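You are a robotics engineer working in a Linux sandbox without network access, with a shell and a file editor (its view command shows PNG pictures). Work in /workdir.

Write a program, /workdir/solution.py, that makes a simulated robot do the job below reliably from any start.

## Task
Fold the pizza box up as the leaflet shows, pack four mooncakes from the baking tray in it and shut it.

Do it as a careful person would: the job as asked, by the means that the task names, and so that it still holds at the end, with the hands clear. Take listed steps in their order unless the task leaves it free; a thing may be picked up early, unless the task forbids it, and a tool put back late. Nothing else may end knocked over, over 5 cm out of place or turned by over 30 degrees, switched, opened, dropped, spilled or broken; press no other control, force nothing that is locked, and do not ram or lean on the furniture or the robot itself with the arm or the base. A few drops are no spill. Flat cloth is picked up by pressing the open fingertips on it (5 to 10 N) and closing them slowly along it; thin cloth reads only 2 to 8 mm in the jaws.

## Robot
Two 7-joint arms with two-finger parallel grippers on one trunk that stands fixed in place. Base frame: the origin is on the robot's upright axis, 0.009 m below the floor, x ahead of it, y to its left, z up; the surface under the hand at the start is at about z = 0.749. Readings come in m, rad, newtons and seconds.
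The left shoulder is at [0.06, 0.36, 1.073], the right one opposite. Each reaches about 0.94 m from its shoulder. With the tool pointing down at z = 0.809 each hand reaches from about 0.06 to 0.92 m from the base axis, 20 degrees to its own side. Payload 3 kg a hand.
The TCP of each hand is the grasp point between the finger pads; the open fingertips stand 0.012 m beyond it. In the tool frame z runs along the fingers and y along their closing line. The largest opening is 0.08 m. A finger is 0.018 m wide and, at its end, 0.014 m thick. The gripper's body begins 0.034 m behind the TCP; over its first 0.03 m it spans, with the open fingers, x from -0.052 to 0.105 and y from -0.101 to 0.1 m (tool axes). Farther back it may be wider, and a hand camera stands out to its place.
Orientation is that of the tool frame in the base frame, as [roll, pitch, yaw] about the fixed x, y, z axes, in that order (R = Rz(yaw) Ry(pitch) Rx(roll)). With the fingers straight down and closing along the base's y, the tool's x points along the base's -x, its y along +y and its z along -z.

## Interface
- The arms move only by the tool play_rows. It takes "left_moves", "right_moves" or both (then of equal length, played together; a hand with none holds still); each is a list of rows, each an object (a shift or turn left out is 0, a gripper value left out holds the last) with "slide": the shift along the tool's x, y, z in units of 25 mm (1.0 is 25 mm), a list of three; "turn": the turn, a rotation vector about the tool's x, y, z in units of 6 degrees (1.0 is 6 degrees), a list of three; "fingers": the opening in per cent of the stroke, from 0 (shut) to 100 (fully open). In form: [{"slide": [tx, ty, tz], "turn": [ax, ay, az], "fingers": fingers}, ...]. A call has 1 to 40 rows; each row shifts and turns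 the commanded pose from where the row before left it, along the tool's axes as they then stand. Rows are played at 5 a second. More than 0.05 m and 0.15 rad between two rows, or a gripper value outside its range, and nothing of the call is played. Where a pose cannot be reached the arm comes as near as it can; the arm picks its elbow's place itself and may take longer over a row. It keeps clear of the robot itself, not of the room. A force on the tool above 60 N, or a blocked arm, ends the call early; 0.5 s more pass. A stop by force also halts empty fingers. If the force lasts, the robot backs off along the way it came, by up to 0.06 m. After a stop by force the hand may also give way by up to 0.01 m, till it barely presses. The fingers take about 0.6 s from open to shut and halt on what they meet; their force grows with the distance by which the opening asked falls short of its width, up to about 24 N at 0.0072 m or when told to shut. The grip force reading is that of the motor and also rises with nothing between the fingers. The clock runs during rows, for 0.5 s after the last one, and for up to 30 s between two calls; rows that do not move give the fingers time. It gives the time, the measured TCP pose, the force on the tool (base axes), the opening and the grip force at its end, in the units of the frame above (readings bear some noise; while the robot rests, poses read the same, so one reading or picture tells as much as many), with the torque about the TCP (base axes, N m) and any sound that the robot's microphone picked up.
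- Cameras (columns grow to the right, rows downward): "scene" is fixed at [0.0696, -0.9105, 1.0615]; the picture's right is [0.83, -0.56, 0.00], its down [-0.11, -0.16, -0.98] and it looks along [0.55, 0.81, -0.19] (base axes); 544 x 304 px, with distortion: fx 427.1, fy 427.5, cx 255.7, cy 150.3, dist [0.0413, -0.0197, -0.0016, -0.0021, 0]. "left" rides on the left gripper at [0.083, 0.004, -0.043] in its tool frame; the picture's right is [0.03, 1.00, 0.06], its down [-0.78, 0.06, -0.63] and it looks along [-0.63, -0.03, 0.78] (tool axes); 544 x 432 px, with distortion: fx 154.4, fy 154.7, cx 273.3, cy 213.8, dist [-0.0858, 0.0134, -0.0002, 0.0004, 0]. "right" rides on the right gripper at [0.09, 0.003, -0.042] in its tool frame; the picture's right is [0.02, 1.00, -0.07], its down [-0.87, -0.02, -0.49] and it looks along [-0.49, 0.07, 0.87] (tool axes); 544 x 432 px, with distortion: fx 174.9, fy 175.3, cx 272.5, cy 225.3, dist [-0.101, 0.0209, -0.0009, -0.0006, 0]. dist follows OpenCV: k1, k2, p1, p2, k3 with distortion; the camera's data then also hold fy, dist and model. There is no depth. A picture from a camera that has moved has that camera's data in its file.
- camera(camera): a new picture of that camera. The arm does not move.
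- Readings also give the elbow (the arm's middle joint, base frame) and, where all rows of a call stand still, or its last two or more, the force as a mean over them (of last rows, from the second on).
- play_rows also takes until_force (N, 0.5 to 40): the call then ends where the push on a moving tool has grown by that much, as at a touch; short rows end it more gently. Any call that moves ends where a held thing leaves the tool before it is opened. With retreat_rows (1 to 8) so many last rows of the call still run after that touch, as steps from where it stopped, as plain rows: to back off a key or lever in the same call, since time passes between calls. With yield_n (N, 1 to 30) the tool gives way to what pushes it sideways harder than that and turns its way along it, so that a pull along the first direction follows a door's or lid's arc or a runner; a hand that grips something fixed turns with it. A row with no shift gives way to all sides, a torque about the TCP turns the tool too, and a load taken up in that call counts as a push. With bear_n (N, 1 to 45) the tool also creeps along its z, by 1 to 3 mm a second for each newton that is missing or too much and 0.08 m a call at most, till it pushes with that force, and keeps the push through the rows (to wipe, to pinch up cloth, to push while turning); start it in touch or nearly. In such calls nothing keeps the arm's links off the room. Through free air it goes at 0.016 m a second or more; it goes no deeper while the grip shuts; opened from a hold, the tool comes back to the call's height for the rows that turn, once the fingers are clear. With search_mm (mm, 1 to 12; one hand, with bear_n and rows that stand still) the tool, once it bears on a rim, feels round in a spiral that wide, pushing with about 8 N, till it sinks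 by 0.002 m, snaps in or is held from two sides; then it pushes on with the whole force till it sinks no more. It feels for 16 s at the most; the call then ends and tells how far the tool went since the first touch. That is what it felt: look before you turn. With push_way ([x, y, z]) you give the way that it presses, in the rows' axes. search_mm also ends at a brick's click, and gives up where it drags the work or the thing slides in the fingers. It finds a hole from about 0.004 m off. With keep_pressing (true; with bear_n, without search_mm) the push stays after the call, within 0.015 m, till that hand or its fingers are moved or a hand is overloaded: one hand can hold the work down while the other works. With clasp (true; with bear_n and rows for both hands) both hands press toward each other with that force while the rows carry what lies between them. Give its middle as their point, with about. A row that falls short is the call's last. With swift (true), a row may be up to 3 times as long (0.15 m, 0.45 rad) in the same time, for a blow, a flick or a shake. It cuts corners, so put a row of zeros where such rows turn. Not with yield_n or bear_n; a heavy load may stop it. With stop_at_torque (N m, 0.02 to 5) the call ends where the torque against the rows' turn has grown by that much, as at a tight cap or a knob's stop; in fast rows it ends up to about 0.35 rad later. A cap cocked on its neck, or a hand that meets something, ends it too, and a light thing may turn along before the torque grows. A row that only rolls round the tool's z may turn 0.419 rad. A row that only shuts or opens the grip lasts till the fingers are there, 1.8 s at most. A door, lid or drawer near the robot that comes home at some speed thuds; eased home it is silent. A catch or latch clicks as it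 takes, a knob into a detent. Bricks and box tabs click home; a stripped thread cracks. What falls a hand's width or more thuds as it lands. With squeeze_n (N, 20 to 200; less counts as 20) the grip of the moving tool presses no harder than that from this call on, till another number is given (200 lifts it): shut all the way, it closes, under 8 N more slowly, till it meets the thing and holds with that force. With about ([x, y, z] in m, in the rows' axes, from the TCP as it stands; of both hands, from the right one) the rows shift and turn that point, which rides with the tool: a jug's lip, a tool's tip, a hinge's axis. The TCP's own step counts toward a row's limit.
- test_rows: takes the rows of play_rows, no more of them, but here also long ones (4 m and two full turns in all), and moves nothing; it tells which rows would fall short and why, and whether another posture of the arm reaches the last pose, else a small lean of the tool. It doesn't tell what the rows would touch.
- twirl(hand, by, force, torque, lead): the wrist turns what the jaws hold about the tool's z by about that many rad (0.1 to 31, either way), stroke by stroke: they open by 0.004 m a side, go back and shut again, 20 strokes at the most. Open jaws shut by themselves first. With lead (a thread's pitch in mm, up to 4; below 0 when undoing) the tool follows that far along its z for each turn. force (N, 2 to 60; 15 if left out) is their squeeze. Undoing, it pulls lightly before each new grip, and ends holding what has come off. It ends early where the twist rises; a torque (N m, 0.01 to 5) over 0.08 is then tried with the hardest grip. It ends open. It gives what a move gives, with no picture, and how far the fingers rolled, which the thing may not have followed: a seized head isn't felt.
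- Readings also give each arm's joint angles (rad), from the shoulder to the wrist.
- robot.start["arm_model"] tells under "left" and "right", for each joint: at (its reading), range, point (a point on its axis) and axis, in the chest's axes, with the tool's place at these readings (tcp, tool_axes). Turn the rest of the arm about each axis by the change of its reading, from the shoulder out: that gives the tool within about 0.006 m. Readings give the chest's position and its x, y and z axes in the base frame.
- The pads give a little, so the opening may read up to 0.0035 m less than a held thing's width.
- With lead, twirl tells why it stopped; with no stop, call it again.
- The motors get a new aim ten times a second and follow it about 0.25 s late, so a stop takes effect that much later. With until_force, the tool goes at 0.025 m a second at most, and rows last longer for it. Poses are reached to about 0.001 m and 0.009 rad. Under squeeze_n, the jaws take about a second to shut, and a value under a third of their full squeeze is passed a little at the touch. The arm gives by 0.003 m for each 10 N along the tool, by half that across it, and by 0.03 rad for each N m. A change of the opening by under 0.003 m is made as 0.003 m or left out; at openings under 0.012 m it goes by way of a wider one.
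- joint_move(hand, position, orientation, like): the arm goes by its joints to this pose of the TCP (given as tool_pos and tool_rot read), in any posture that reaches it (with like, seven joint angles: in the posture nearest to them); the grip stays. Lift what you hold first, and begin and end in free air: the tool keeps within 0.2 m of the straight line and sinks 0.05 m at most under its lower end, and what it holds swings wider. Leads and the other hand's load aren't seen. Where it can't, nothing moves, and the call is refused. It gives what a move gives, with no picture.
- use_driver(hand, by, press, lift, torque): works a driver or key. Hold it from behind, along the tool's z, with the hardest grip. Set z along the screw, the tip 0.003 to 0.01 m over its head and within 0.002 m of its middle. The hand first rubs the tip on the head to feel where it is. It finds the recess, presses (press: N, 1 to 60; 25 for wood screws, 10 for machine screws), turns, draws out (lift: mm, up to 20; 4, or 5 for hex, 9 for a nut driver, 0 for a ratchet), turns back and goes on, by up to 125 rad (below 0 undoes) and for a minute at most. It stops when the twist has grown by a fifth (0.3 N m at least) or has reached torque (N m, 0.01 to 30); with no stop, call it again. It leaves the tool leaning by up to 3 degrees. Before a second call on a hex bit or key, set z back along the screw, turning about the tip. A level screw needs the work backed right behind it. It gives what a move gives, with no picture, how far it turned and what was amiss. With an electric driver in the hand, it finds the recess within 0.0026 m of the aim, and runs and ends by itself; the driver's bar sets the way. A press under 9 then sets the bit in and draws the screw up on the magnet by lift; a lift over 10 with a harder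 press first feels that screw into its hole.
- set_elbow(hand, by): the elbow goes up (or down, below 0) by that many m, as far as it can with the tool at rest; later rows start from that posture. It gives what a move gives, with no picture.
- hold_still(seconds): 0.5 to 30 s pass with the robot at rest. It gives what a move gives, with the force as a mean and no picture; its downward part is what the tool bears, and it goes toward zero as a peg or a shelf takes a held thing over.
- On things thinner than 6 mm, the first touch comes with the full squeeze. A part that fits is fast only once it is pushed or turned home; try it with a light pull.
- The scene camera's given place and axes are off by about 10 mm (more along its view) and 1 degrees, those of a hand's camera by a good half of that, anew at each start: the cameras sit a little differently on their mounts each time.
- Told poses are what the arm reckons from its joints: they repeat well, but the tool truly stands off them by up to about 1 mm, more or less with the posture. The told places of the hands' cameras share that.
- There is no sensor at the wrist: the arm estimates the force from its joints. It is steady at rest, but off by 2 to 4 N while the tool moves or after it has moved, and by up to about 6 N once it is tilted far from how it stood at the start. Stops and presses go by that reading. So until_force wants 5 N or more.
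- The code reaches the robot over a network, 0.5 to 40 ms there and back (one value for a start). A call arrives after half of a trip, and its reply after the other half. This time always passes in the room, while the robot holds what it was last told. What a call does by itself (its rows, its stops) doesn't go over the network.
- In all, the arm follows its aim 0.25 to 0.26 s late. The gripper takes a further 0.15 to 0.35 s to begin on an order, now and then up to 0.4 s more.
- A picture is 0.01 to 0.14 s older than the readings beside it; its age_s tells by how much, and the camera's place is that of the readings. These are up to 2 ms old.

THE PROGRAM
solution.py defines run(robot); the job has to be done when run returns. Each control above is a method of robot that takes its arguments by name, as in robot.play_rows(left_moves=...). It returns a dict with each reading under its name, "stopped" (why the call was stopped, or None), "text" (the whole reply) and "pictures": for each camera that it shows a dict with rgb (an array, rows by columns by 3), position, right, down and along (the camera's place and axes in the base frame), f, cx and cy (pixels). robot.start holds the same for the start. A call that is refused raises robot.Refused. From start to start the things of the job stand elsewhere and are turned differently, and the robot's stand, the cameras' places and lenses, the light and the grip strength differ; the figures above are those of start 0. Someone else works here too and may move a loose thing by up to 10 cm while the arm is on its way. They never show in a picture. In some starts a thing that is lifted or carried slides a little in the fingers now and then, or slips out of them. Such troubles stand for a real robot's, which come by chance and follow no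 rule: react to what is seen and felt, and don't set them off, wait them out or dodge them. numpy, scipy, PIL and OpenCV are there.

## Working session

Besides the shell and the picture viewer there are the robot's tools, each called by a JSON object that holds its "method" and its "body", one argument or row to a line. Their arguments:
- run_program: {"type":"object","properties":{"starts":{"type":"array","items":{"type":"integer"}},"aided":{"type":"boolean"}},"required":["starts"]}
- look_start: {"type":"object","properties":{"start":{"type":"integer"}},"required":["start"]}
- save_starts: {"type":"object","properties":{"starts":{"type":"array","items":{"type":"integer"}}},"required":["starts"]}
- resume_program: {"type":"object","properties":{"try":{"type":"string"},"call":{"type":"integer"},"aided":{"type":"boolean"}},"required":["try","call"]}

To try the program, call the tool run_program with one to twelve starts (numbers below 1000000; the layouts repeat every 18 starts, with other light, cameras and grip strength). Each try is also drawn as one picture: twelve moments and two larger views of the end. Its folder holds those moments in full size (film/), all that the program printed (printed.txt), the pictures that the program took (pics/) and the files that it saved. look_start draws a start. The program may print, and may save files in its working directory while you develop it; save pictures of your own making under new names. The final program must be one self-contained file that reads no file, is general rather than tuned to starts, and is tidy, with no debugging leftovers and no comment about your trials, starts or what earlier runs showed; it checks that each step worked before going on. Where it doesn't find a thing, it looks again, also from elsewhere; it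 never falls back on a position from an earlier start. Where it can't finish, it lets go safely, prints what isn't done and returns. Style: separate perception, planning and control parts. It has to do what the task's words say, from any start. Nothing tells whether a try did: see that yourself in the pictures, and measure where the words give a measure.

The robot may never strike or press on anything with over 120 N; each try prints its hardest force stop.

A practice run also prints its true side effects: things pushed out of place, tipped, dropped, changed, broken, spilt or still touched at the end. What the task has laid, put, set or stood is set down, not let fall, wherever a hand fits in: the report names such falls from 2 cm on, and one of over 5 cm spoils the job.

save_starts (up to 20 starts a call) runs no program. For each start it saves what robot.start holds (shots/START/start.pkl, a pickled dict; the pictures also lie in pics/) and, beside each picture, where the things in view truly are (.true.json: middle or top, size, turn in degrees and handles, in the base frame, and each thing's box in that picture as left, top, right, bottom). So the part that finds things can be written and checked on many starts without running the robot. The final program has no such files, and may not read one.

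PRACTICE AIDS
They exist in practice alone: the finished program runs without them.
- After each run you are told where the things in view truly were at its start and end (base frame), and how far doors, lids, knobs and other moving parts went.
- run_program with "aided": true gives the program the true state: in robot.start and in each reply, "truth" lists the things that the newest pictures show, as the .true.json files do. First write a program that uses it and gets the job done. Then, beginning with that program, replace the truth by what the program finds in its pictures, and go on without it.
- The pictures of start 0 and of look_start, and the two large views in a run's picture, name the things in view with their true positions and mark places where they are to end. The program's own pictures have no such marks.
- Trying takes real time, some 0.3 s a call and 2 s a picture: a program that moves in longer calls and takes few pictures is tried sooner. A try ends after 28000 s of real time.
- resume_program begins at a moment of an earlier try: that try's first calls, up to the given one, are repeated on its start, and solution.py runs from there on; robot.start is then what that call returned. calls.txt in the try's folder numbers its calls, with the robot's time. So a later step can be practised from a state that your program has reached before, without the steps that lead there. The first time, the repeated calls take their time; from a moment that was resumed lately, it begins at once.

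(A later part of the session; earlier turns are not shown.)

```bash
cd /workdir && cat src/planning.py
```

```text
# ---------------------------------------------------------------------------
# Planning: the arms, and where on the table a step has room
# ---------------------------------------------------------------------------

FOREARM = ((290, 0, 57), (230, 0, 55), (180, 50, 42), (140, 78, 30), (110, 84, 30), (80, 88, 32),
           (50, 92, 34), (0, 80, 52), (0, 35, 52), (0, 0, 50))
HAND = np.array([(0, 0, -245, 48), (0, 0, -210, 48), (0, 0, -175, 48), (0, 0, -135, 46), (60, 0, -125, 28),
                 (-35, 0, -60, 22), (-35, 0, -85, 22), (55, 0, -65, 15), (88, 0, -50, 20)]
                + [(0, y, z, radius) for y in (-78, -39, 0, 39, 78) for z, radius in ((-57, 24), (-90, 27))], float)
BALL = np.array([(cos(a) * cos(b), sin(a) * cos(b), sin(b)) for a in range(0, 360, 40) for b in (-65, -22, 22, 65)])
SWIVEL = {LEFT: 20.0, RIGHT: 35.0}
FULL_OPENING = 80.0


def dot(a, b):
    return (a * b).sum(axis=-1)


class Kinematics:
    """One arm's joints, from the model that the robot tells.  Takes single postures or many at once."""

    def __init__(self, start, hand):
        model = start["arm_model"][hand]
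        chest = shift(*np.multiply(start["chest position"], 1000.0))
        chest[:3, :3] = np.transpose(start["chest axes"])
        self.side = 1.0 if hand == LEFT else -1.0
        self.home = np.array(model["at"])
        self.limits = np.array(model["range"])
        self.limits[3, 1] = min(self.limits[3, 1], 2.95)
        self.points = apply(chest, np.multiply(model["point"], 1000.0))
        self.axes = np.array(model["axis"]) @ chest[:3, :3].T
        self.tool = chest @ shift(*np.multiply(model["tcp"], 1000.0))
        self.tool[:3, :3] = chest[:3, :3] @ np.transpose(model["tool_axes"])
        self.twists = np.zeros((7, 4, 4))
        self.twists[:, :3, :3] = np.cross(np.eye(3), self.axes[:, None])
        self.twists[:, :3, 3] = np.cross(self.points, self.axes)

    def forward(self, joints):
        """Tool pose, and a point on and the direction of each joint's axis."""
        pose, points, axes = np.eye(4), [], []
        for k, twist in enumerate(self.twists):
            angle = (joints[..., k] - self.home[k])[..., None, None]
            pose = pose @ (np.eye(4) + np.sin(angle) * twist + (1 - np.cos(angle)) * (twist @ twist))
            points.append(pose[..., :3, :3] @ self.points[k] + pose[..., :3, 3])
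            axes.append(pose[..., :3, :3] @ self.axes[k])
        return pose @ self.tool, np.array(points), np.array(axes)

    def swivel(self, points):
        """Angle by which the elbow is swung outward about the line from shoulder to wrist."""
        line = points[4] - points[0]
        line /= np.linalg.norm(line, axis=-1, keepdims=True)
        outward = np.cross((0.0, 0.0, 1.0), line)
        elbow = points[3] - points[0]
        return np.degrees(np.arctan2(self.side * dot(elbow, outward), dot(elbow, np.cross(line, outward))))

    def _guess(self, pose, swivel):
        reach = pose[..., :3, 3] - 207.0 * pose[..., :3, 2] - self.points[0]
        bearing = np.degrees(np.arctan2(reach[..., 1], reach[..., 0]))
        roll = wrap(self.side * (yaw_of(pose) - bearing) - 135.0) - 45.0
        return np.radians(np.stack(np.broadcast_arrays(
            -self.side * bearing - swivel, 10.0 + 0.7 * swivel, swivel, 115.0, -0.5 * swivel, 50.0, roll), axis=-1))

    def solve(self, pose, swivel=None, seed=None):
        """Joint angles for a tool pose, and by how many mm they miss it.

        Without a swivel the joints move as little as they can from `seed`.
        """
        joints = self._guess(pose, swivel) if seed is None else np.array(seed, float)
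        for _ in range(3 if swivel is None else 16):
            now, points, axes = self.forward(joints)
            twist = Rotation.from_matrix(pose[..., :3, :3] @ np.swapaxes(now[..., :3, :3], -1, -2)).as_rotvec()
            miss = [(pose - now)[..., :3, 3] / 1000.0, twist]
            columns = [np.cross(axes, now[..., :3, 3] - points) / 1000.0, axes]
            if swivel is not None:
                side = self.side * np.cross(points[3] - points[0], points[4] - points[0])
                side *= (np.linalg.norm(points[4] - points[0], axis=-1) / dot(side, side))[..., None]
                swing = dot(np.cross(axes, points[3] - points), side)[..., None]
                swing[3:] = 0.0
                miss.append(0.3 * np.radians(swivel - self.swivel(points))[..., None])
                columns.append(0.3 * swing)
            miss, slopes = np.concatenate(miss, axis=-1), np.moveaxis(np.concatenate(columns, axis=-1), 0, -2)
            step = np.linalg.solve(slopes @ np.swapaxes(slopes, -1, -2) + 1e-5 * np.eye(7),
                                   slopes @ miss[..., None])[..., 0]
            joints += step / np.maximum(1.0, 2.0 * np.abs(step).max(axis=-1, keepdims=True))
        if seed is None:
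            middle = self.limits[6].mean()
            joints[..., 6] = middle + np.radians(wrap(np.degrees(joints[..., 6] - middle)))
        return joints, 1000.0 * np.abs(miss).max(axis=-1)

    def margin(self, joints):
        """Least distance of a joint from its ends."""
        return np.degrees(np.minimum(joints - self.limits[:, 0], self.limits[:, 1] - joints).min(axis=-1))

    def balls(self, joints):
        """Middles and radii of balls that fill the arm and its hand."""
        pose, points, axes = self.forward(joints)
        shoulder, upper, elbow, wrist = points[[0, 2, 3, 4]]
        along, inward = -self.side * axes[4], -self.side * axes[5]
        arm = [(shoulder + share * (upper - shoulder), 60.0) for share in (0.4, 0.6, 0.8)]
        arm += [(elbow + offset * axes[3], 56.0) for offset in (-58.0, 0.0, 58.0)]
        arm += [(wrist - back * along + offset * inward, radius) for back, offset, radius in FOREARM]
        middles, radii = zip(*arm)
        return (np.concatenate([np.stack(middles, axis=-2), apply(pose, HAND[:, :3])], axis=-2),
                np.r_[radii, HAND[:, 3]])


def gripper_shapes(pose, opening):
    """Convex parts of a gripper: its fingers and its body."""
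    parts = [[(x, side * (opening / 2 + y), z) for z, half, thick in ((14, 11, 16), (-5, 12, 17), (-34, 14, 32))
              for x in (-half, half) for y in (-2, thick)] for side in (1, -1)]
    parts += [[(x, y + dy, z) for x in (-32, 32) for dy in (0, 51) for z in (-33, -60)] for y in range(-102, 102, 51)]
    return [apply(pose, part) for part in parts]


def looking(mount, target, bearing, slant, distance):
    """Tool pose that shows `target` to the camera at `mount`, from `bearing` and `slant` off the vertical."""
    sight = mount[:3, 2] - 0.15 * mount[:3, 1]
    lean = slant - np.degrees(np.arctan2(-sight[0], sight[2]))
    return tool(target, bearing, lean, bearing, tip=mount[:3, 3] + distance * sight / np.linalg.norm(sight))


class Scene:
    """What stands round the box: the table's edges, the leaflet and the baking tray."""

    def __init__(self, edges, leaflet, tray):
        self.edges, self.leaflet, self.tray = edges, leaflet, tray

    def clearance(self, points):
        """Distance of points from the leaflet and from the tray with its cakes; below 0 inside them."""
        sheet = LEAFLET_HEIGHT / cos(LEAFLET_LEAN) / 2
        distances = []
        for pose, half in ((self.leaflet @ turn("y", LEAFLET_LEAN) @ shift(100, 0, sheet), (100, LEAFLET_HALF, sheet)),
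                           (self.leaflet @ shift(100), (100, LEAFLET_HALF, 0.0)),
                           (self.tray @ shift(z=-100), (TRAY_HALF[0] + 5, TRAY_HALF[1] + 5, 100 + CAKE_TOP))):
            beyond = np.abs(apply(inverse(pose), points)) - half
            distances.append(np.linalg.norm(beyond.clip(0), axis=-1) + beyond.max(axis=-1).clip(None, 0))
        return np.min(distances, axis=0)

    def inland(self, points):
        """Distance of points from the table's edges; below 0 where they overhang."""
        return np.min([apply(inverse(edge), points)[..., 0] for edge in self.edges], axis=0)


class Work:
    """The words in which the steps are written.  Poses are given in the box's frame."""

    def __init__(self, box, last=(), opening=()):
        self.box = box
        self.last = dict(last)
        self.opening = {LEFT: FULL_OPENING, RIGHT: FULL_OPENING, **dict(opening)}

    def play(self, paths, speed, spin=40.0, opening=None):
        """Moves the hands along {hand: [poses]}."""
        for hand, path in paths.items():
            self.last[hand] = path[-1]
            if opening is not None:
                self.opening[hand] = opening

    def go(self, hand, poses, speed=200.0, **options):
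        self.play({hand: poses}, speed, **options)

    def together(self, left, right, speed):
        self.play({LEFT: left, RIGHT: right}, speed)

    def by(self, hand, step, speed=200.0):
        self.go(hand, [shift(*step) @ self.last[hand]], speed)

    def reach(self, hand, pose, opening=None, swivel=None):
        """Goes through free air, rolling the wrist and swinging the elbow as needed."""
        Work.play(self, {hand: [pose]}, 0.0, opening=opening)

    def carry(self, route):
        """Takes the box, with both hands as they stand to it, through a row of frames."""

    def grip(self, hand, opening):
        self.opening[hand] = opening

    def pinch(self, hand, part, thickness=(1.5, 5.0)):
        """Shuts the fingers on a part of the box and makes sure that they hold it."""
        self.opening[hand] = thickness[1]

    def wait(self, seconds):
        """Gives a crease the time to set."""

    def expect(self, angles):
        self.box = Box(self.box.frame, {**self.box.angles, **angles})

    def look(self, hands, spread=()):
        """Measures the box's place, and whatever else `spread` names."""

    def require(self, condition, problem):
        """Ends the step unless the condition holds."""


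class Rehearsal(Work):
    """Goes through steps in thought for many places of the box at once and notes how tight they get."""

    ROOM = {"joints": 16.0, "arms": 35.0, "trunk": 40.0, "things": 25.0, "box": 15.0, "edge": 40.0}

    def __init__(self, kinematics, scene, frames, box, last=(), opening=()):
        super().__init__(box, (), opening)
        self.kinematics, self.scene, self.frames = kinematics, scene, frames
        self.joints, self.balls = {}, {}
        self.room, self.lack = dict.fromkeys(self.ROOM, np.inf), 0.0
        for hand, pose in dict(last).items():
            self.reach(hand, pose)

    def _note(self, kind, room):
        self.room[kind] = np.minimum(self.room[kind], room.reshape(len(self.frames), -1).min(axis=1))

    def _settle(self, weight):
        for kind, wanted in self.ROOM.items():
            self.lack = self.lack + weight * np.clip(1.0 - self.room[kind] / wanted, 0.0, None) ** 2
            self.room[kind] = np.inf

    def _stand(self, hand, pose, swivel=None):
        arm = self.kinematics[hand]
        self.joints[hand], miss = arm.solve(self.frames @ pose, swivel, None if swivel else self.joints[hand])
        middles, radii = self.balls[hand] = arm.balls(self.joints[hand])
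        tips = apply(self.frames @ pose, [(0.0, side * (self.opening[hand] / 2 + 7), 3.0) for side in (1, -1)])
        self._note("joints", arm.margin(self.joints[hand]) - miss)
        self._note("trunk", np.linalg.norm(middles[:, 3:, :2], axis=2) - radii[3:] - 70.0)
        self._note("things", self.scene.clearance(middles) - radii)
        self._note("things", self.scene.clearance(tips) - 12.0)

    def _compare_arms(self):
        if len(self.balls) == 2:
            (a, radii_a), (b, radii_b) = self.balls.values()
            squares = dot(a, a)[:, :, None] + dot(b, b)[:, None] - 2 * a @ np.swapaxes(b, 1, 2)
            self._note("arms", np.sqrt(np.abs(squares)) - radii_a[:, None] - radii_b)

    def play(self, paths, speed, spin=40.0, opening=None):
        steps = cut_paths(self.last, paths, 60.0, 25.0)
        super().play(paths, speed, opening=opening)
        for poses in zip(*steps.values()):
            for hand, pose in zip(steps, poses):
                self._stand(hand, pose)
            self._compare_arms()

    def reach(self, hand, pose, opening=None, swivel=None):
        super().reach(hand, pose, opening)
        self._stand(hand, pose, swivel or SWIVEL[hand])
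        self._compare_arms()

    def expect(self, angles):
        super().expect(angles)
        outline = apply(self.frames, Box(np.eye(4), self.box.angles).carry(*Box.marks[:2])[::5])
        self._note("box", self.scene.clearance(outline))
        self._note("edge", self.scene.inland(apply(self.frames, np.r_[outline_of("floor", 0), [(LID_END, -30, 0)]])))

    def carry(self, route):
        self._settle(1.0)
        for self.frames in route:
            for hand, pose in self.last.items():
                self._stand(hand, pose)
            self._compare_arms()
            self.expect({})
            self._settle(0.35)

    def cost(self, step, *arguments):
        """How badly a step lacks room; 0 where it has plenty, 1 or more where something would touch."""
        self.lack = 0.0
        self.expect({})
        step(self, *arguments)
        self._settle(1.0)
        return self.lack


def frames_at(places, z):
    return np.array([flat_pose(x, y, z, yaw) for x, y, yaw in places])


def place_of(frame):
    return np.array([frame[0, 3], frame[1, 3], wrap(yaw_of(frame) + 90.0) - 90.0])


def places_round(middle, steps, counts):
    spans = [step * np.arange(-count, count + 1) for step, count in zip(steps, counts)]
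    return middle + np.stack(np.meshgrid(*spans), axis=-1).reshape(-1, 3)


def choose_place(kinematics, scene, work, steps, held):
    """The frame, near the present one if possible, in which the box leaves most room for the steps."""
    here, z = place_of(work.box.frame), work.box.frame[2, 3]

    def best(places):
        travel = np.linalg.norm((places - here) * (1.0, 1.0, 3.0), axis=1)
        cost = 0.1 * (travel > 0) + 0.0004 * travel + (travel / 900.0) ** 2
        if held:
            route = [frames_at(here + share * (places - here), z) for share in (0.35, 0.7, 1.0)]
            trial = Rehearsal(kinematics, scene, route[0], work.box, work.last, work.opening)
            cost += trial.cost(Rehearsal.carry, route)
        else:
            trial = Rehearsal(kinematics, scene, frames_at(places, z), work.box)
        return places[(cost + sum(trial.cost(*step) for step in steps)).argmin()]

    rough = best(places_round(here if held else (530.0, -150.0, -90.0), (24.0, 44.0, 8.0), (4, 4, 4)))
    return frames_at([best(places_round(rough, (7.0, 12.0, 2.5), (3, 3, 3)))], z)[0]


def cut_paths(start, paths, length, angle):
    """Cuts {hand: [poses]} into steps no longer than `length` and `angle`, equally many for each hand."""
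    steps = {hand: [] for hand in paths}
    last = start
    for k in range(max(len(path) for path in paths.values())):
        goal = {hand: path[min(k, len(path) - 1)] for hand, path in paths.items()}
        count = 1 + int(max(max(np.linalg.norm(goal[hand][:3, 3] - last[hand][:3, 3]) / length,
                                np.linalg.norm(rotation_between(last[hand], goal[hand])) / angle) for hand in paths))
        for hand in paths:
            steps[hand] += [blend(last[hand], goal[hand], (i + 1) / count) for i in range(count)]
        last = goal
    return steps
```

```bash
cd /workdir && cat src/steps.py
```

```text
# ---------------------------------------------------------------------------
# Planning: the steps of the leaflet
# ---------------------------------------------------------------------------

QUARTERS = (0.25, 0.5, 0.75, 1.0)


def on_arc(angle, along):
    """Outward distance from the crease, and height, of the point `along` a raised panel's outer face."""
    return along * cos(angle) + SKIN * sin(angle), SKIN + along * sin(angle) - SKIN * cos(angle)


def about(point, motion):
    return shift(*point) @ motion @ inverse(shift(*point))


def side_hold(angle=90.0, z=0.0):
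    """The right hand's grip on the far side."""
    return shift(z=z) @ about((0, HALF_WIDTH, SKIN), turn("x", angle - 90)) @ tool((53, HALF_WIDTH, 16), 0, 20, 0)


def tipped(angle):
    """The box tipped forward over its front edge."""
    return about((-88, 0, 0), turn("y", -angle))


def front_hold(angle=0.0, z=0.0):
    """The left hand's grip on the front wall."""
    return shift(z=z) @ tipped(angle) @ tool((-83, 10, 13), -90)


def lid_frame(back, lid, tip=0.0):
    """Frame at the middle of the lid's crease, with x along the lid and z to its inner side."""
    return tipped(tip) @ shift(HALF_LENGTH, 0, SKIN) @ turn("y", -back) @ shift(WALL) @ turn("y", -lid)


def slide_blank(work, side, bearings, route):
    """Sets a shut hand loosely into two opposite notches of the flat blank and takes it along a route."""
    def nested(edges, bearing):
        pose = tool((0, 0, 0), bearing)
        corners, normals = np.moveaxis(np.multiply(edges, (1.0, side)), 1, 0)
        off = 1.5 + np.abs(normals @ pose[:2, :2]) @ (9.0, 14.0)
        return shift(*np.linalg.solve(normals, dot(corners, normals) + off)) @ pose

    left, right = (nested(edges, bearing) for edges, bearing in zip(NOTCHES, bearings))
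    work.reach(LEFT, shift(z=110) @ left, 0.0)
    work.reach(RIGHT, shift(z=110) @ right, 0.0)
    work.look(HANDS)
    work.together([shift(z=15) @ left], [shift(z=15) @ right], 150)
    work.together([shift(z=0.3) @ left], [shift(z=0.3) @ right], 30)
    work.carry(route)
    work.together([shift(z=15) @ left], [shift(z=15) @ right], 40)
    work.together([shift(z=130) @ left], [shift(z=130) @ right], 200)


def plan_slide(kinematics, scene, box, goal):
    """Arguments of slide_blank that bring the blank to the frame `goal`, or as far as there is room."""
    start, z = place_of(box.frame), goal[2, 3]
    way = place_of(goal) - start
    bends = places_round(0.0, (50.0, 50.0, 0.3 * way[2]), (1, 1, 1))
    bends, parts = np.tile(bends, (3, 1)), np.repeat((1.0, 0.6, 0.3), len(bends))
    route = [frames_at(start + parts[:, None] * share * (way + 2 * (1 - share) * bends), z)
             for share in np.linspace(0.1, 1.0, 10)]
    options = []
    for side, *bearings in itertools.product((FAR, NEAR), (-130.0, -90.0, -50.0), (-130.0, -90.0, -50.0)):
        trial = Rehearsal(kinematics, scene, frames_at(start + 0 * bends, z), box)
        cost = (trial.cost(slide_blank, side, bearings, route) + 0.6 * np.sqrt(1.0 - parts)
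                + 0.001 * np.abs(np.add(bearings, 90.0)).sum() + 0.0002 * np.abs(bends).sum(axis=1))
        options.append((cost.min(), side, bearings, [frames[cost.argmin()] for frames in route]))
    return min(options, key=lambda option: option[0])[1:]


def crease_sides(work):
    """Holds the far side down and levers the rest up, so that a finger gets under the near side."""
    def press(z):
        return tool((10, 108, z), 90, 8, 90, tip=(8, 0, 12))

    def lever(angle, along):
        out, z = on_arc(angle, along)
        return tool((-10, HALF_WIDTH - out, z), 180, min(1.2 * angle, 50), -90, tip=(0, 14, 12))

    def scoop(out, z):
        return tool((-50, HALF_WIDTH - out, z), 180, 35, -90, tip=(0, -30, 12))

    def held(tilt, angle):
        y, z = HALF_WIDTH * (1 - 2 * cos(tilt)), SKIN + 2 * HALF_WIDTH * sin(tilt)
        return tool((-50, y - 28 * cos(angle), z + 28 * sin(angle)), 180, 90 - angle, -90, tip=(0, 0, 0)) @ turn("y", -10)

    work.reach(LEFT, tool((-150, -20, 190), 180), FULL_OPENING)
    work.reach(RIGHT, tool((170, 70, 170), 90), FULL_OPENING, 40.0)
    work.look(HANDS)
    work.go(RIGHT, [shift(150) @ press(100), press(20)])
    work.go(LEFT, [shift(-100, 0, 100) @ lever(0, 220), shift(z=20) @ lever(0, 220)], opening=0.0)
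    work.go(RIGHT, [press(-9)], 40)
    work.go(LEFT, [lever(0, 220), lever(0, 205)], 30)
    work.go(LEFT, [lever(angle, 205) for angle in np.arange(1.5, 45.1, 1.5)], 60)
    work.wait(3.0)
    work.go(LEFT, [lever(angle, 205) for angle in range(42, 16, -3)] + [lever(17, 225)], 60)
    work.go(LEFT, [scoop(232, 60), scoop(222, 9)], 100, opening=60.0)
    work.go(LEFT, [scoop(203, 9), scoop(199, 22), scoop(189, 52), held(20, 55)], 50)
    work.pinch(LEFT, "near side")
    work.go(RIGHT, [press(10), press(70)], 60)
    work.go(LEFT, [held(tilt, 65 - tilt / 2) for tilt in (15, 10, 5, 0)], 60)
    work.expect({"near side": 63.0, "far side": 18.0})


def raise_sides(work):
    """Stands the far side up and takes hold of it, then bends the near side over until it stays up."""
    def scoop(y, z):
        return tool((50, y, z), 0, tip=(0, -30, 12))

    def push(out, z):
        return tool((-20, -HALF_WIDTH - out, z), 180, 10, 180, tip=(0, 14, 12))

    work.reach(RIGHT, scoop(125, 100), 60.0, 40.0)
    work.look([RIGHT], {"far side": 8.0, "near side": 4.0})
    start = work.box.angles["far side"]
    work.require(start > 5.0, "the far side has not been creased")
    path = [(140.0, 60.0), (140.0, max(2.0, WALL * sin(start) - 9))]
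    path += [(HALF_WIDTH + on_arc(angle, WALL - 2.5 * cos(angle))[0], max(2.0, WALL * sin(angle) - 9))
             for angle in np.linspace(start, 80.0, 9)]
    work.go(RIGHT, [scoop(*point) for point in path[:2]], 100)
    work.go(RIGHT, [scoop(*point) for point in path[2:]], 50)
    work.grip(RIGHT, 24.0)
    work.go(RIGHT, [side_hold(z=23), side_hold()], 60)
    work.pinch(RIGHT, "far side")
    work.grip(LEFT, 50.0)
    work.go(RIGHT, [side_hold(z=-2)], 40)
    work.by(LEFT, (0, -25, 8), 100)
    work.by(LEFT, (0, -10, 35), 100)
    work.go(LEFT, [push(58, 65), push(54, 12)], opening=0.0)
    work.go(LEFT, [push(40, 16), push(23, 32)] + [push(*on_arc(angle, 37)) for angle in (90, 110, 125, 135, 146)], 60)
    work.wait(6.0)
    work.go(LEFT, [push(*on_arc(angle, 37)) for angle in (135, 120, 100)] + [push(30, 35)], 80)
    work.expect({"near side": 84.0, "far side": 90.0})


def fold_front_ears(work):
    def finger(side, wall, angle, lean):
        up = np.array([0.0, side * cos(wall), sin(wall)])
        inward = np.array([0.0, -side * sin(wall), cos(wall)])
        along = np.array([-cos(angle), 0.0, 0.0]) + sin(angle) * inward
        facing = np.array([sin(angle), cos(angle) * inward[1], 0.0])
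        facing /= np.linalg.norm(facing)
        spot = np.array([-EAR_ROOT, side * HALF_WIDTH, SKIN - 4.0]) + 22.0 * up + 38.0 * along
        return tool(spot - facing * (SKIN + np.abs(facing) @ (9.0, 14.0, 0.0)), 180, lean, 180)

    work.go(LEFT, [tool((-60, -135, 90), 180, 10, 180), tool((-150, -50, 130), 180, 10, 180)], opening=FULL_OPENING)
    work.look([LEFT], {"near side": 10.0, "near front ear": 10.0, "near back ear": 10.0})
    work.require(work.box.angles["near side"] > 60.0, "the near side does not stay up")
    for side, wall, lean, y in ((NEAR, min(work.box.angles["near side"], 78.0), 10, -130), (FAR, 90.0, 15, 110)):
        work.go(LEFT, [tool((-120, y, z), 180, lean, 180) for z in (80, 24)], opening=0.0)
        work.go(LEFT, [finger(side, wall, angle, lean) for angle in range(min(0, 15 * side), 106, 15)], 60)
        work.wait(2.0)
        work.go(LEFT, [finger(side, wall, angle, lean) for angle in (90, 70, 50, 30)], 100)
        work.by(LEFT, (0, 0, 60))
    work.expect({"near front ear": 56.0, "far front ear": 56.0})


def raise_front(work):
    """Lifts the box by its far side to get a finger under the front wall's end, and bends that wall up."""
    def lifted(height):
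        return shift(z=height) @ about((0, HALF_WIDTH, 0), turn("x", np.degrees(np.arcsin(0.45 * height / HALF_WIDTH))))

    def scoop(x, z):
        return lifted(47) @ tool((x, 40, z), -90, 35, 180, tip=(0, 25, 12))

    def held(front, inner):
        angles, lengths = np.array([front, (front + inner) / 2, inner]), (WALL, WALL_TOP, 26.0)
        point = (-HALF_LENGTH - cos(angles) @ lengths, 40, SKIN + sin(angles) @ lengths)
        return tool(point, -90, 90 - inner, 180, tip=(0, 0, 0))

    work.go(LEFT, [tool((-190, 60, 130), 180, 15, 180)])
    work.go(RIGHT, [side_hold(80, 10), side_hold(68, 47)], 60)
    work.reach(LEFT, scoop(-205, 70), 50.0)
    work.go(LEFT, [scoop(-205, -14)])
    work.go(LEFT, [scoop(-180, -14), scoop(-177, 0), lifted(47) @ held(12, 55)], 40)
    work.pinch(LEFT, "front wall")
    work.together([lifted(47 - 47 * t) @ held(12 + 28 * t, 55 + 7 * t) for t in QUARTERS],
                  [side_hold(68, 47 - 49 * t) for t in QUARTERS], 40)
    work.go(LEFT, [held(40 + 50 * t, 62 + 38 * t) for t in QUARTERS], 40)
    work.go(RIGHT, [side_hold(z=-2)], 40)
    work.go(LEFT, [held(92 - 47 * t, 95 - 35 * t) for t in QUARTERS], 60)
    work.grip(LEFT, 44.0)
    work.go(LEFT, [held(45, 60) @ shift(z=-60)], 100)
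    work.expect({"front": 41.0, "top": 5.0, "inner": 8.0, "near side": 74.0, "near front ear": 70.0, "far front ear": 85.0})


def lock_front(work):
    """Rolls the inner wall over the ears and rocks it until its tabs snap into the floor."""
    def knuckle(x, z, lean=35.0):
        return tool((x - HALF_LENGTH, 10, z + SKIN), -90, lean, 180, tip=(0, -36, 12))

    def astride(x, z, lean=0.0):
        return tool((x, 10, z), -90, lean, 180)

    work.go(LEFT, [knuckle(-98, 99)], 100, opening=44.0)
    work.look([LEFT], {"front": 10.0, "inner": 6.0, "near side": 8.0})
    work.require(work.box.angles["front"] > 25.0, "the front wall does not stay up")
    work.go(LEFT, [knuckle(-98, 99), knuckle(-88, 58)], 100)
    work.go(LEFT, [knuckle(-92 * cos(angle), 92 * sin(angle)) for angle in (45, 60, 75, 90)], 60)
    work.go(LEFT, [knuckle(along * sin(angle) - SKIN * cos(angle), WALL + along * cos(angle) + SKIN * sin(angle), lean)
                   for angle, along, lean in ((20, 45, 30), (45, 47, 20), (65, 48, 8), (78, 49, 0))], 30)
    work.go(LEFT, [astride(-69, 56), astride(-69, 38), astride(-72, 32)], 15)
    work.go(LEFT, [astride(-75, 30)], 20, opening=28.0)
    work.go(LEFT, [astride(-76, 20), astride(-78, 10), astride(-82, 10)], 15)
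    work.pinch(LEFT, "front wall", (7.0, 26.0))
    work.go(LEFT, [astride(-81, 13)], 20)
    work.go(LEFT, [astride(-82, 13 + 0.15 * abs(lean), lean) for lean in (3, 6, 9, 6, 3, 0, -2, -4, -2, 0)], 20, spin=8.0)
    work.go(LEFT, [front_hold(z=-2)], 20)
    work.pinch(LEFT, "front wall", (7.0, 12.5))
    work.expect({"front": 90.0, "top": 81.0, "inner": 99.0, "near side": 90.0, "near front ear": 90.0, "far front ear": 90.0})
    work.grip(RIGHT, 30.0)
    work.by(RIGHT, (10, 0, 55))


def fold_back_ear(work, side):
    """Turns a back ear in with one finger, then squeezes it against its side so that it stays square."""
    def finger(angle, z=28.0):
        off = SKIN + 9 * abs(sin(angle)) + 7 * abs(cos(angle))
        point = (EAR_ROOT + 32 * cos(angle) + off * sin(angle), side * (HALF_WIDTH - 32 * sin(angle) + off * cos(angle)), z)
        return about(point, turn("x", min(side, 0) * (90 - angle) / 9)) @ tool(point, 0, 25, 0, tip=(0, side * 27, 12))

    def astride(x, opening, z=28.0):
        return tool((x, side * (HALF_WIDTH + SKIN - opening / 2), z), 0, 25, 0)

    work.reach(RIGHT, tool((170, 30, 120), 0, 20, 0), FULL_OPENING)
    work.look([RIGHT], {SIDE_NAME[side] + " back ear": 10.0})
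    start = min(work.box.angles[SIDE_NAME[side] + " back ear"], 0.0) - 15.0
    work.go(RIGHT, [finger(start, 65), finger(start)], opening=40.0)
    work.go(RIGHT, [finger(angle) for angle in range(-15, 91, 15)] + [astride(60, 32)], 80)
    work.go(RIGHT, [astride(60, 17)], 15, opening=17.0)
    work.wait(1.5)
    work.go(RIGHT, [astride(60, 32)], 15, opening=40.0)
    work.go(RIGHT, [astride(95, 32), astride(95, 32, 65)], 100)
    work.expect({SIDE_NAME[side] + " back ear": 88.0})


def wing_hold(side, angle, slant=5.0, back=0.0):
    """The right hand on a wing's free corner, in the lid's frame."""
    return (shift(134 + back, side * LID_HALF_WIDTH) @ turn("x", side * angle) @ shift(y=side * 27)
            @ turn("x", side * (slant - 90)) @ tool((0, 0, 0), 0, 50, 0, tip=(0, 0, 0)))


def bend_held_wing(work, side, lid):
    work.go(RIGHT, [lid @ wing_hold(side, angle) for angle in (45, 60, 75, 90, 100)], 60)
    work.go(RIGHT, [lid @ wing_hold(side, angle, 0) for angle in (90, 70, 50)], 60)
    work.grip(RIGHT, 60.0)
    work.go(RIGHT, [lid @ wing_hold(side, 50, 0, 70), shift(z=20) @ lid @ wing_hold(side, 90, 0, 100)], 120)
    work.expect({SIDE_NAME[side] + " wing": 51.0})


def crease_back(work):
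    """Tips the box forward to get hold of the far wing, stands the back wall up by it, and bends that wing in."""
    hanging = lid_frame(-2, -1, 25)
    work.reach(RIGHT, tool((370, 40, 240), 0, 25, 0), 70.0)
    work.go(LEFT, [front_hold(5, 4), front_hold(12, 4), front_hold(25)], 60)
    work.go(RIGHT, [hanging @ wing_hold(FAR, 0, 45, 60)])
    work.go(RIGHT, [hanging @ wing_hold(FAR, 0, 45)], 60)
    work.pinch(RIGHT, "far wing")
    work.together([front_hold(25 - 25 * t, -2 * t) for t in QUARTERS],
                  [lid_frame(45 * t, 0, 25 - 25 * t) @ wing_hold(FAR, 35) for t in QUARTERS], 60)
    work.go(RIGHT, [lid_frame(back, 5) @ wing_hold(FAR, 62 - 0.6 * back) for back in (55, 65, 75, 85, 90)], 60)
    work.wait(1.0)
    work.go(RIGHT, [lid_frame(back, 3) @ wing_hold(FAR, 62 - 0.6 * back) for back in (80, 70, 60, 45)], 60)
    bend_held_wing(work, FAR, lid_frame(40, 2))
    work.expect({"back": 31.0})


def look_at_lid(work, spread):
    work.reach(RIGHT, tool((390, 50, 260), 0, 20, 0), FULL_OPENING)
    work.look([RIGHT], {"back": 10.0, "lid": 4.0, **spread})
    return work.box.angles["back"], work.box.angles["lid"]


def crease_near_wing(work):
    lid = lid_frame(*look_at_lid(work, {"far wing": 15.0}))
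    work.require(work.box.angles["back"] > 14.0, "the back wall does not stay up")
    work.go(RIGHT, [lid @ wing_hold(NEAR, 90, 0, 110), lid @ wing_hold(NEAR, 0, 45, 70)], opening=70.0)
    work.go(RIGHT, [lid @ wing_hold(NEAR, 0, 45)], 60)
    work.pinch(RIGHT, "near wing")
    bend_held_wing(work, NEAR, lid)


def crease_flap(work):
    def held(angle, slant, back=0.0):
        return shift(LID_LENGTH) @ turn("y", -angle) @ tool((26, 0, 0), -90, 90 - slant, 0, tip=(0, 0, back))

    back, hinge = look_at_lid(work, {"far wing": 8.0, "near wing": 15.0})
    lid = lid_frame(back, hinge)
    work.go(RIGHT, [lid @ held(0, 25, 90), lid @ held(0, 25, 45)], opening=60.0)
    work.go(RIGHT, [lid @ held(0, 25)], 60)
    work.pinch(RIGHT, "flap")
    work.go(RIGHT, [lid_frame(back - 12 * t, hinge) @ held(20 + 85 * t, 5) for t in (0,) + QUARTERS], 60)
    work.go(RIGHT, [lid_frame(back - 12 * t, hinge) @ held(52 + 53 * t, 5 * t) for t in (0.5, 0)], 60)
    work.grip(RIGHT, 50.0)
    work.go(RIGHT, [lid @ held(52, 0, 70)], 100)
    work.expect({"flap": 52.0})


def lay_lid_down(work):
    back, _ = look_at_lid(work, {"flap": 15.0})
    work.reach(RIGHT, lid_frame(back + 25, 0) @ tool((115, 0, SKIN), 0, 20, 0), 0.0)
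    work.go(RIGHT, [lid_frame(angle, 0) @ tool((120, 0, SKIN), 0, angle / 2, 0) for angle in np.linspace(back, 0, 4)], 100)
    work.wait(5.0)
    work.by(RIGHT, (0, 0, 110))
    work.expect({"back": 1.0, "lid": 0.0})


def square_wing(work, side, angle=164.0):
    """With one finger on the lid, swings the other against a wing and holds it folded over to `angle`."""
    def compass(out, z, sink=5.0):
        lean = np.degrees(np.arcsin((z - CARD) / 94.0))
        span = 94.0 * cos(lean)
        swing = np.degrees(np.arctan2(9.0, span) + np.arcsin((LID_HALF_WIDTH + out - 28.0) / np.hypot(span, 9.0)))
        return tool((LID_ROOT + 30, side * 28, CARD - sink), side * (swing - 90), lean + 0.3 * max(sink, 0.0),
                    180 + side * swing, tip=(0, side * 54, 12))

    over = [(18, 27), (5, 31), on_arc(105, 31), on_arc(120, 31), on_arc(135, 32), on_arc(150, 33), on_arc(angle, 33)]
    work.reach(RIGHT, compass(36, 17, -110), FULL_OPENING)
    work.look([RIGHT], {"back": 4.0, "far wing": 8.0, "near wing": 8.0})
    work.go(RIGHT, [compass(36, 17, -5)], 100)
    work.go(RIGHT, [compass(36, 17)], 30)
    work.go(RIGHT, [compass(*point) for point in [(29, 20)] + over], 40, spin=20.0)
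    work.wait(8.0)
    work.go(RIGHT, [compass(*point) for point in over[-2::-1]], 60, spin=30.0)
    work.go(RIGHT, [compass(18, 27, -100)], 100)
    work.expect({SIDE_NAME[side] + " wing": 93.0})
    work.look([RIGHT], {"back": 4.0, "far wing": 8.0, "near wing": 8.0})


def behind_lid(back, lid, along, lean, camera=0.0, tip=0.0, gap=0.0):
    """The shut right hand against the lid's outer face."""
    frame = lid_frame(back, lid, tip)
    pose = tool(apply(frame, (along, 0, -SKIN - gap)), camera, lean, 0)
    return shift(*(-frame[:3, 2] * (np.abs(frame[:3, 2] @ pose[:3, :2]) @ (9.0, 14.0)))) @ pose


def raise_lid(work):
    """Tips the box forward to get the fingers under the lid, and stands the back wall up for good."""
    under = behind_lid(-3, 0, 140, 75, tip=25, gap=12)
    work.go(RIGHT, [tool((300, 0, 150), 0, 20, 0)], opening=0.0)
    work.reach(RIGHT, shift(130, 0, 10) @ under)
    work.go(LEFT, [front_hold(5, 3), front_hold(15, 3), front_hold(25)], 60)
    work.go(RIGHT, [shift(60, 0, 10) @ under, under], 80)
    work.together([front_hold(25 - 25 * t, -2 * t) for t in QUARTERS],
                  [behind_lid(50 * t, 0, 140, 75 - 15 * t, tip=25 - 25 * t) for t in QUARTERS], 60)
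    work.go(RIGHT, [behind_lid(back, lid, 140, 60) for back, lid in ((60, 1), (70, 2), (80, 3), (90, 8))], 80)
    work.wait(6.0)
    work.go(RIGHT, [behind_lid(back, 0, 140, 65) for back in (80, 70, 60, 50, 40, 30)], 80)
    work.by(RIGHT, (100, 0, 40))
    work.expect({"back": 40.0, "lid": 0.0})


SLOTS = ((30.0, 30.0), (30.0, -30.0), (-30.0, 30.0), (-30.0, -30.0))


def slot_bearing(slot):
    """Bearing with which the fingers pass between the cakes beside a slot."""
    return 180.0 + 45.0 * np.sign(slot[0] * slot[1])


def visit_slots(work):
    for slot in SLOTS:
        work.reach(LEFT, tool((*slot, 12), slot_bearing(slot)), 56.0)


def shut_lid(work):
    """The left hand stops the box and tucks the flap in while the right one brings the lid down."""
    def stop(x, z, lean=65.0):
        return tool((x, 0, z), 0, lean, 180, tip=(9, 0, 12))

    def span(lid, x=0.0, z=40.0):
        slope = 90.0 - lid
        lean = slope + np.degrees(np.arcsin((SKIN + (WALL + SKIN - z) * cos(slope) - SKIN * sin(slope)) / FULL_OPENING))
        return tool((HALF_LENGTH + SKIN + x, 0, z), -90, lean, 0, tip=(0, -40, 12))

    def on_flap(angle):
        x, _, z = apply(lid_frame(90, 70) @ shift(LID_LENGTH) @ turn("y", -angle), (26, 0, -SKIN))
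        return stop(x, z, 55)

    work.reach(LEFT, stop(-110, 120), 70.0)
    back = look_at_lid(work, {})[0] - 9.0
    work.go(LEFT, [stop(-100, 46)])
    work.go(LEFT, [stop(-88, 46)], 30)
    work.go(RIGHT, [behind_lid(back, 0, 250, 63), behind_lid(back, 0, 145, 63)], opening=0.0)
    work.go(RIGHT, [behind_lid(*stage) for stage in (
        (50, 0, 145, 63), (55, 0, 148, 66, -45), (60, 0, 150, 70, -90), (75, 1, 150, 70, -90),
        (88, 4, 145, 70, -90), (90, 15, 130, 65, -90))], 80)
    work.go(RIGHT, [behind_lid(90, *stage, -90) for stage in ((30, 90, 55), (40, 70, 48), (50, 55, 42))], 80)
    work.grip(RIGHT, FULL_OPENING)
    work.go(RIGHT, [span(52, 6, 48), span(55, 3), span(62), span(70)], 60)
    work.go(LEFT, [stop(-118, 46), stop(-115, 85, 55), stop(-100, 98, 55)], 60)
    work.go(LEFT, [on_flap(angle) for angle in (60, 80, 100, 112)], 30)
    work.together([stop(-72, 70, 55)], [span(79.5)], 20)
    work.go(LEFT, [stop(-100, 75, 55)], 30)
    work.go(RIGHT, [span(85), span(93)], 30)
    work.wait(8.0)
    work.by(RIGHT, (8, 0, 0), 20)
    work.by(RIGHT, (0, 0, 60), 30)
    work.expect({"back": 88.0, "lid": 93.0, "flap": 86.0, "near wing": 92.0, "far wing": 92.0})
```

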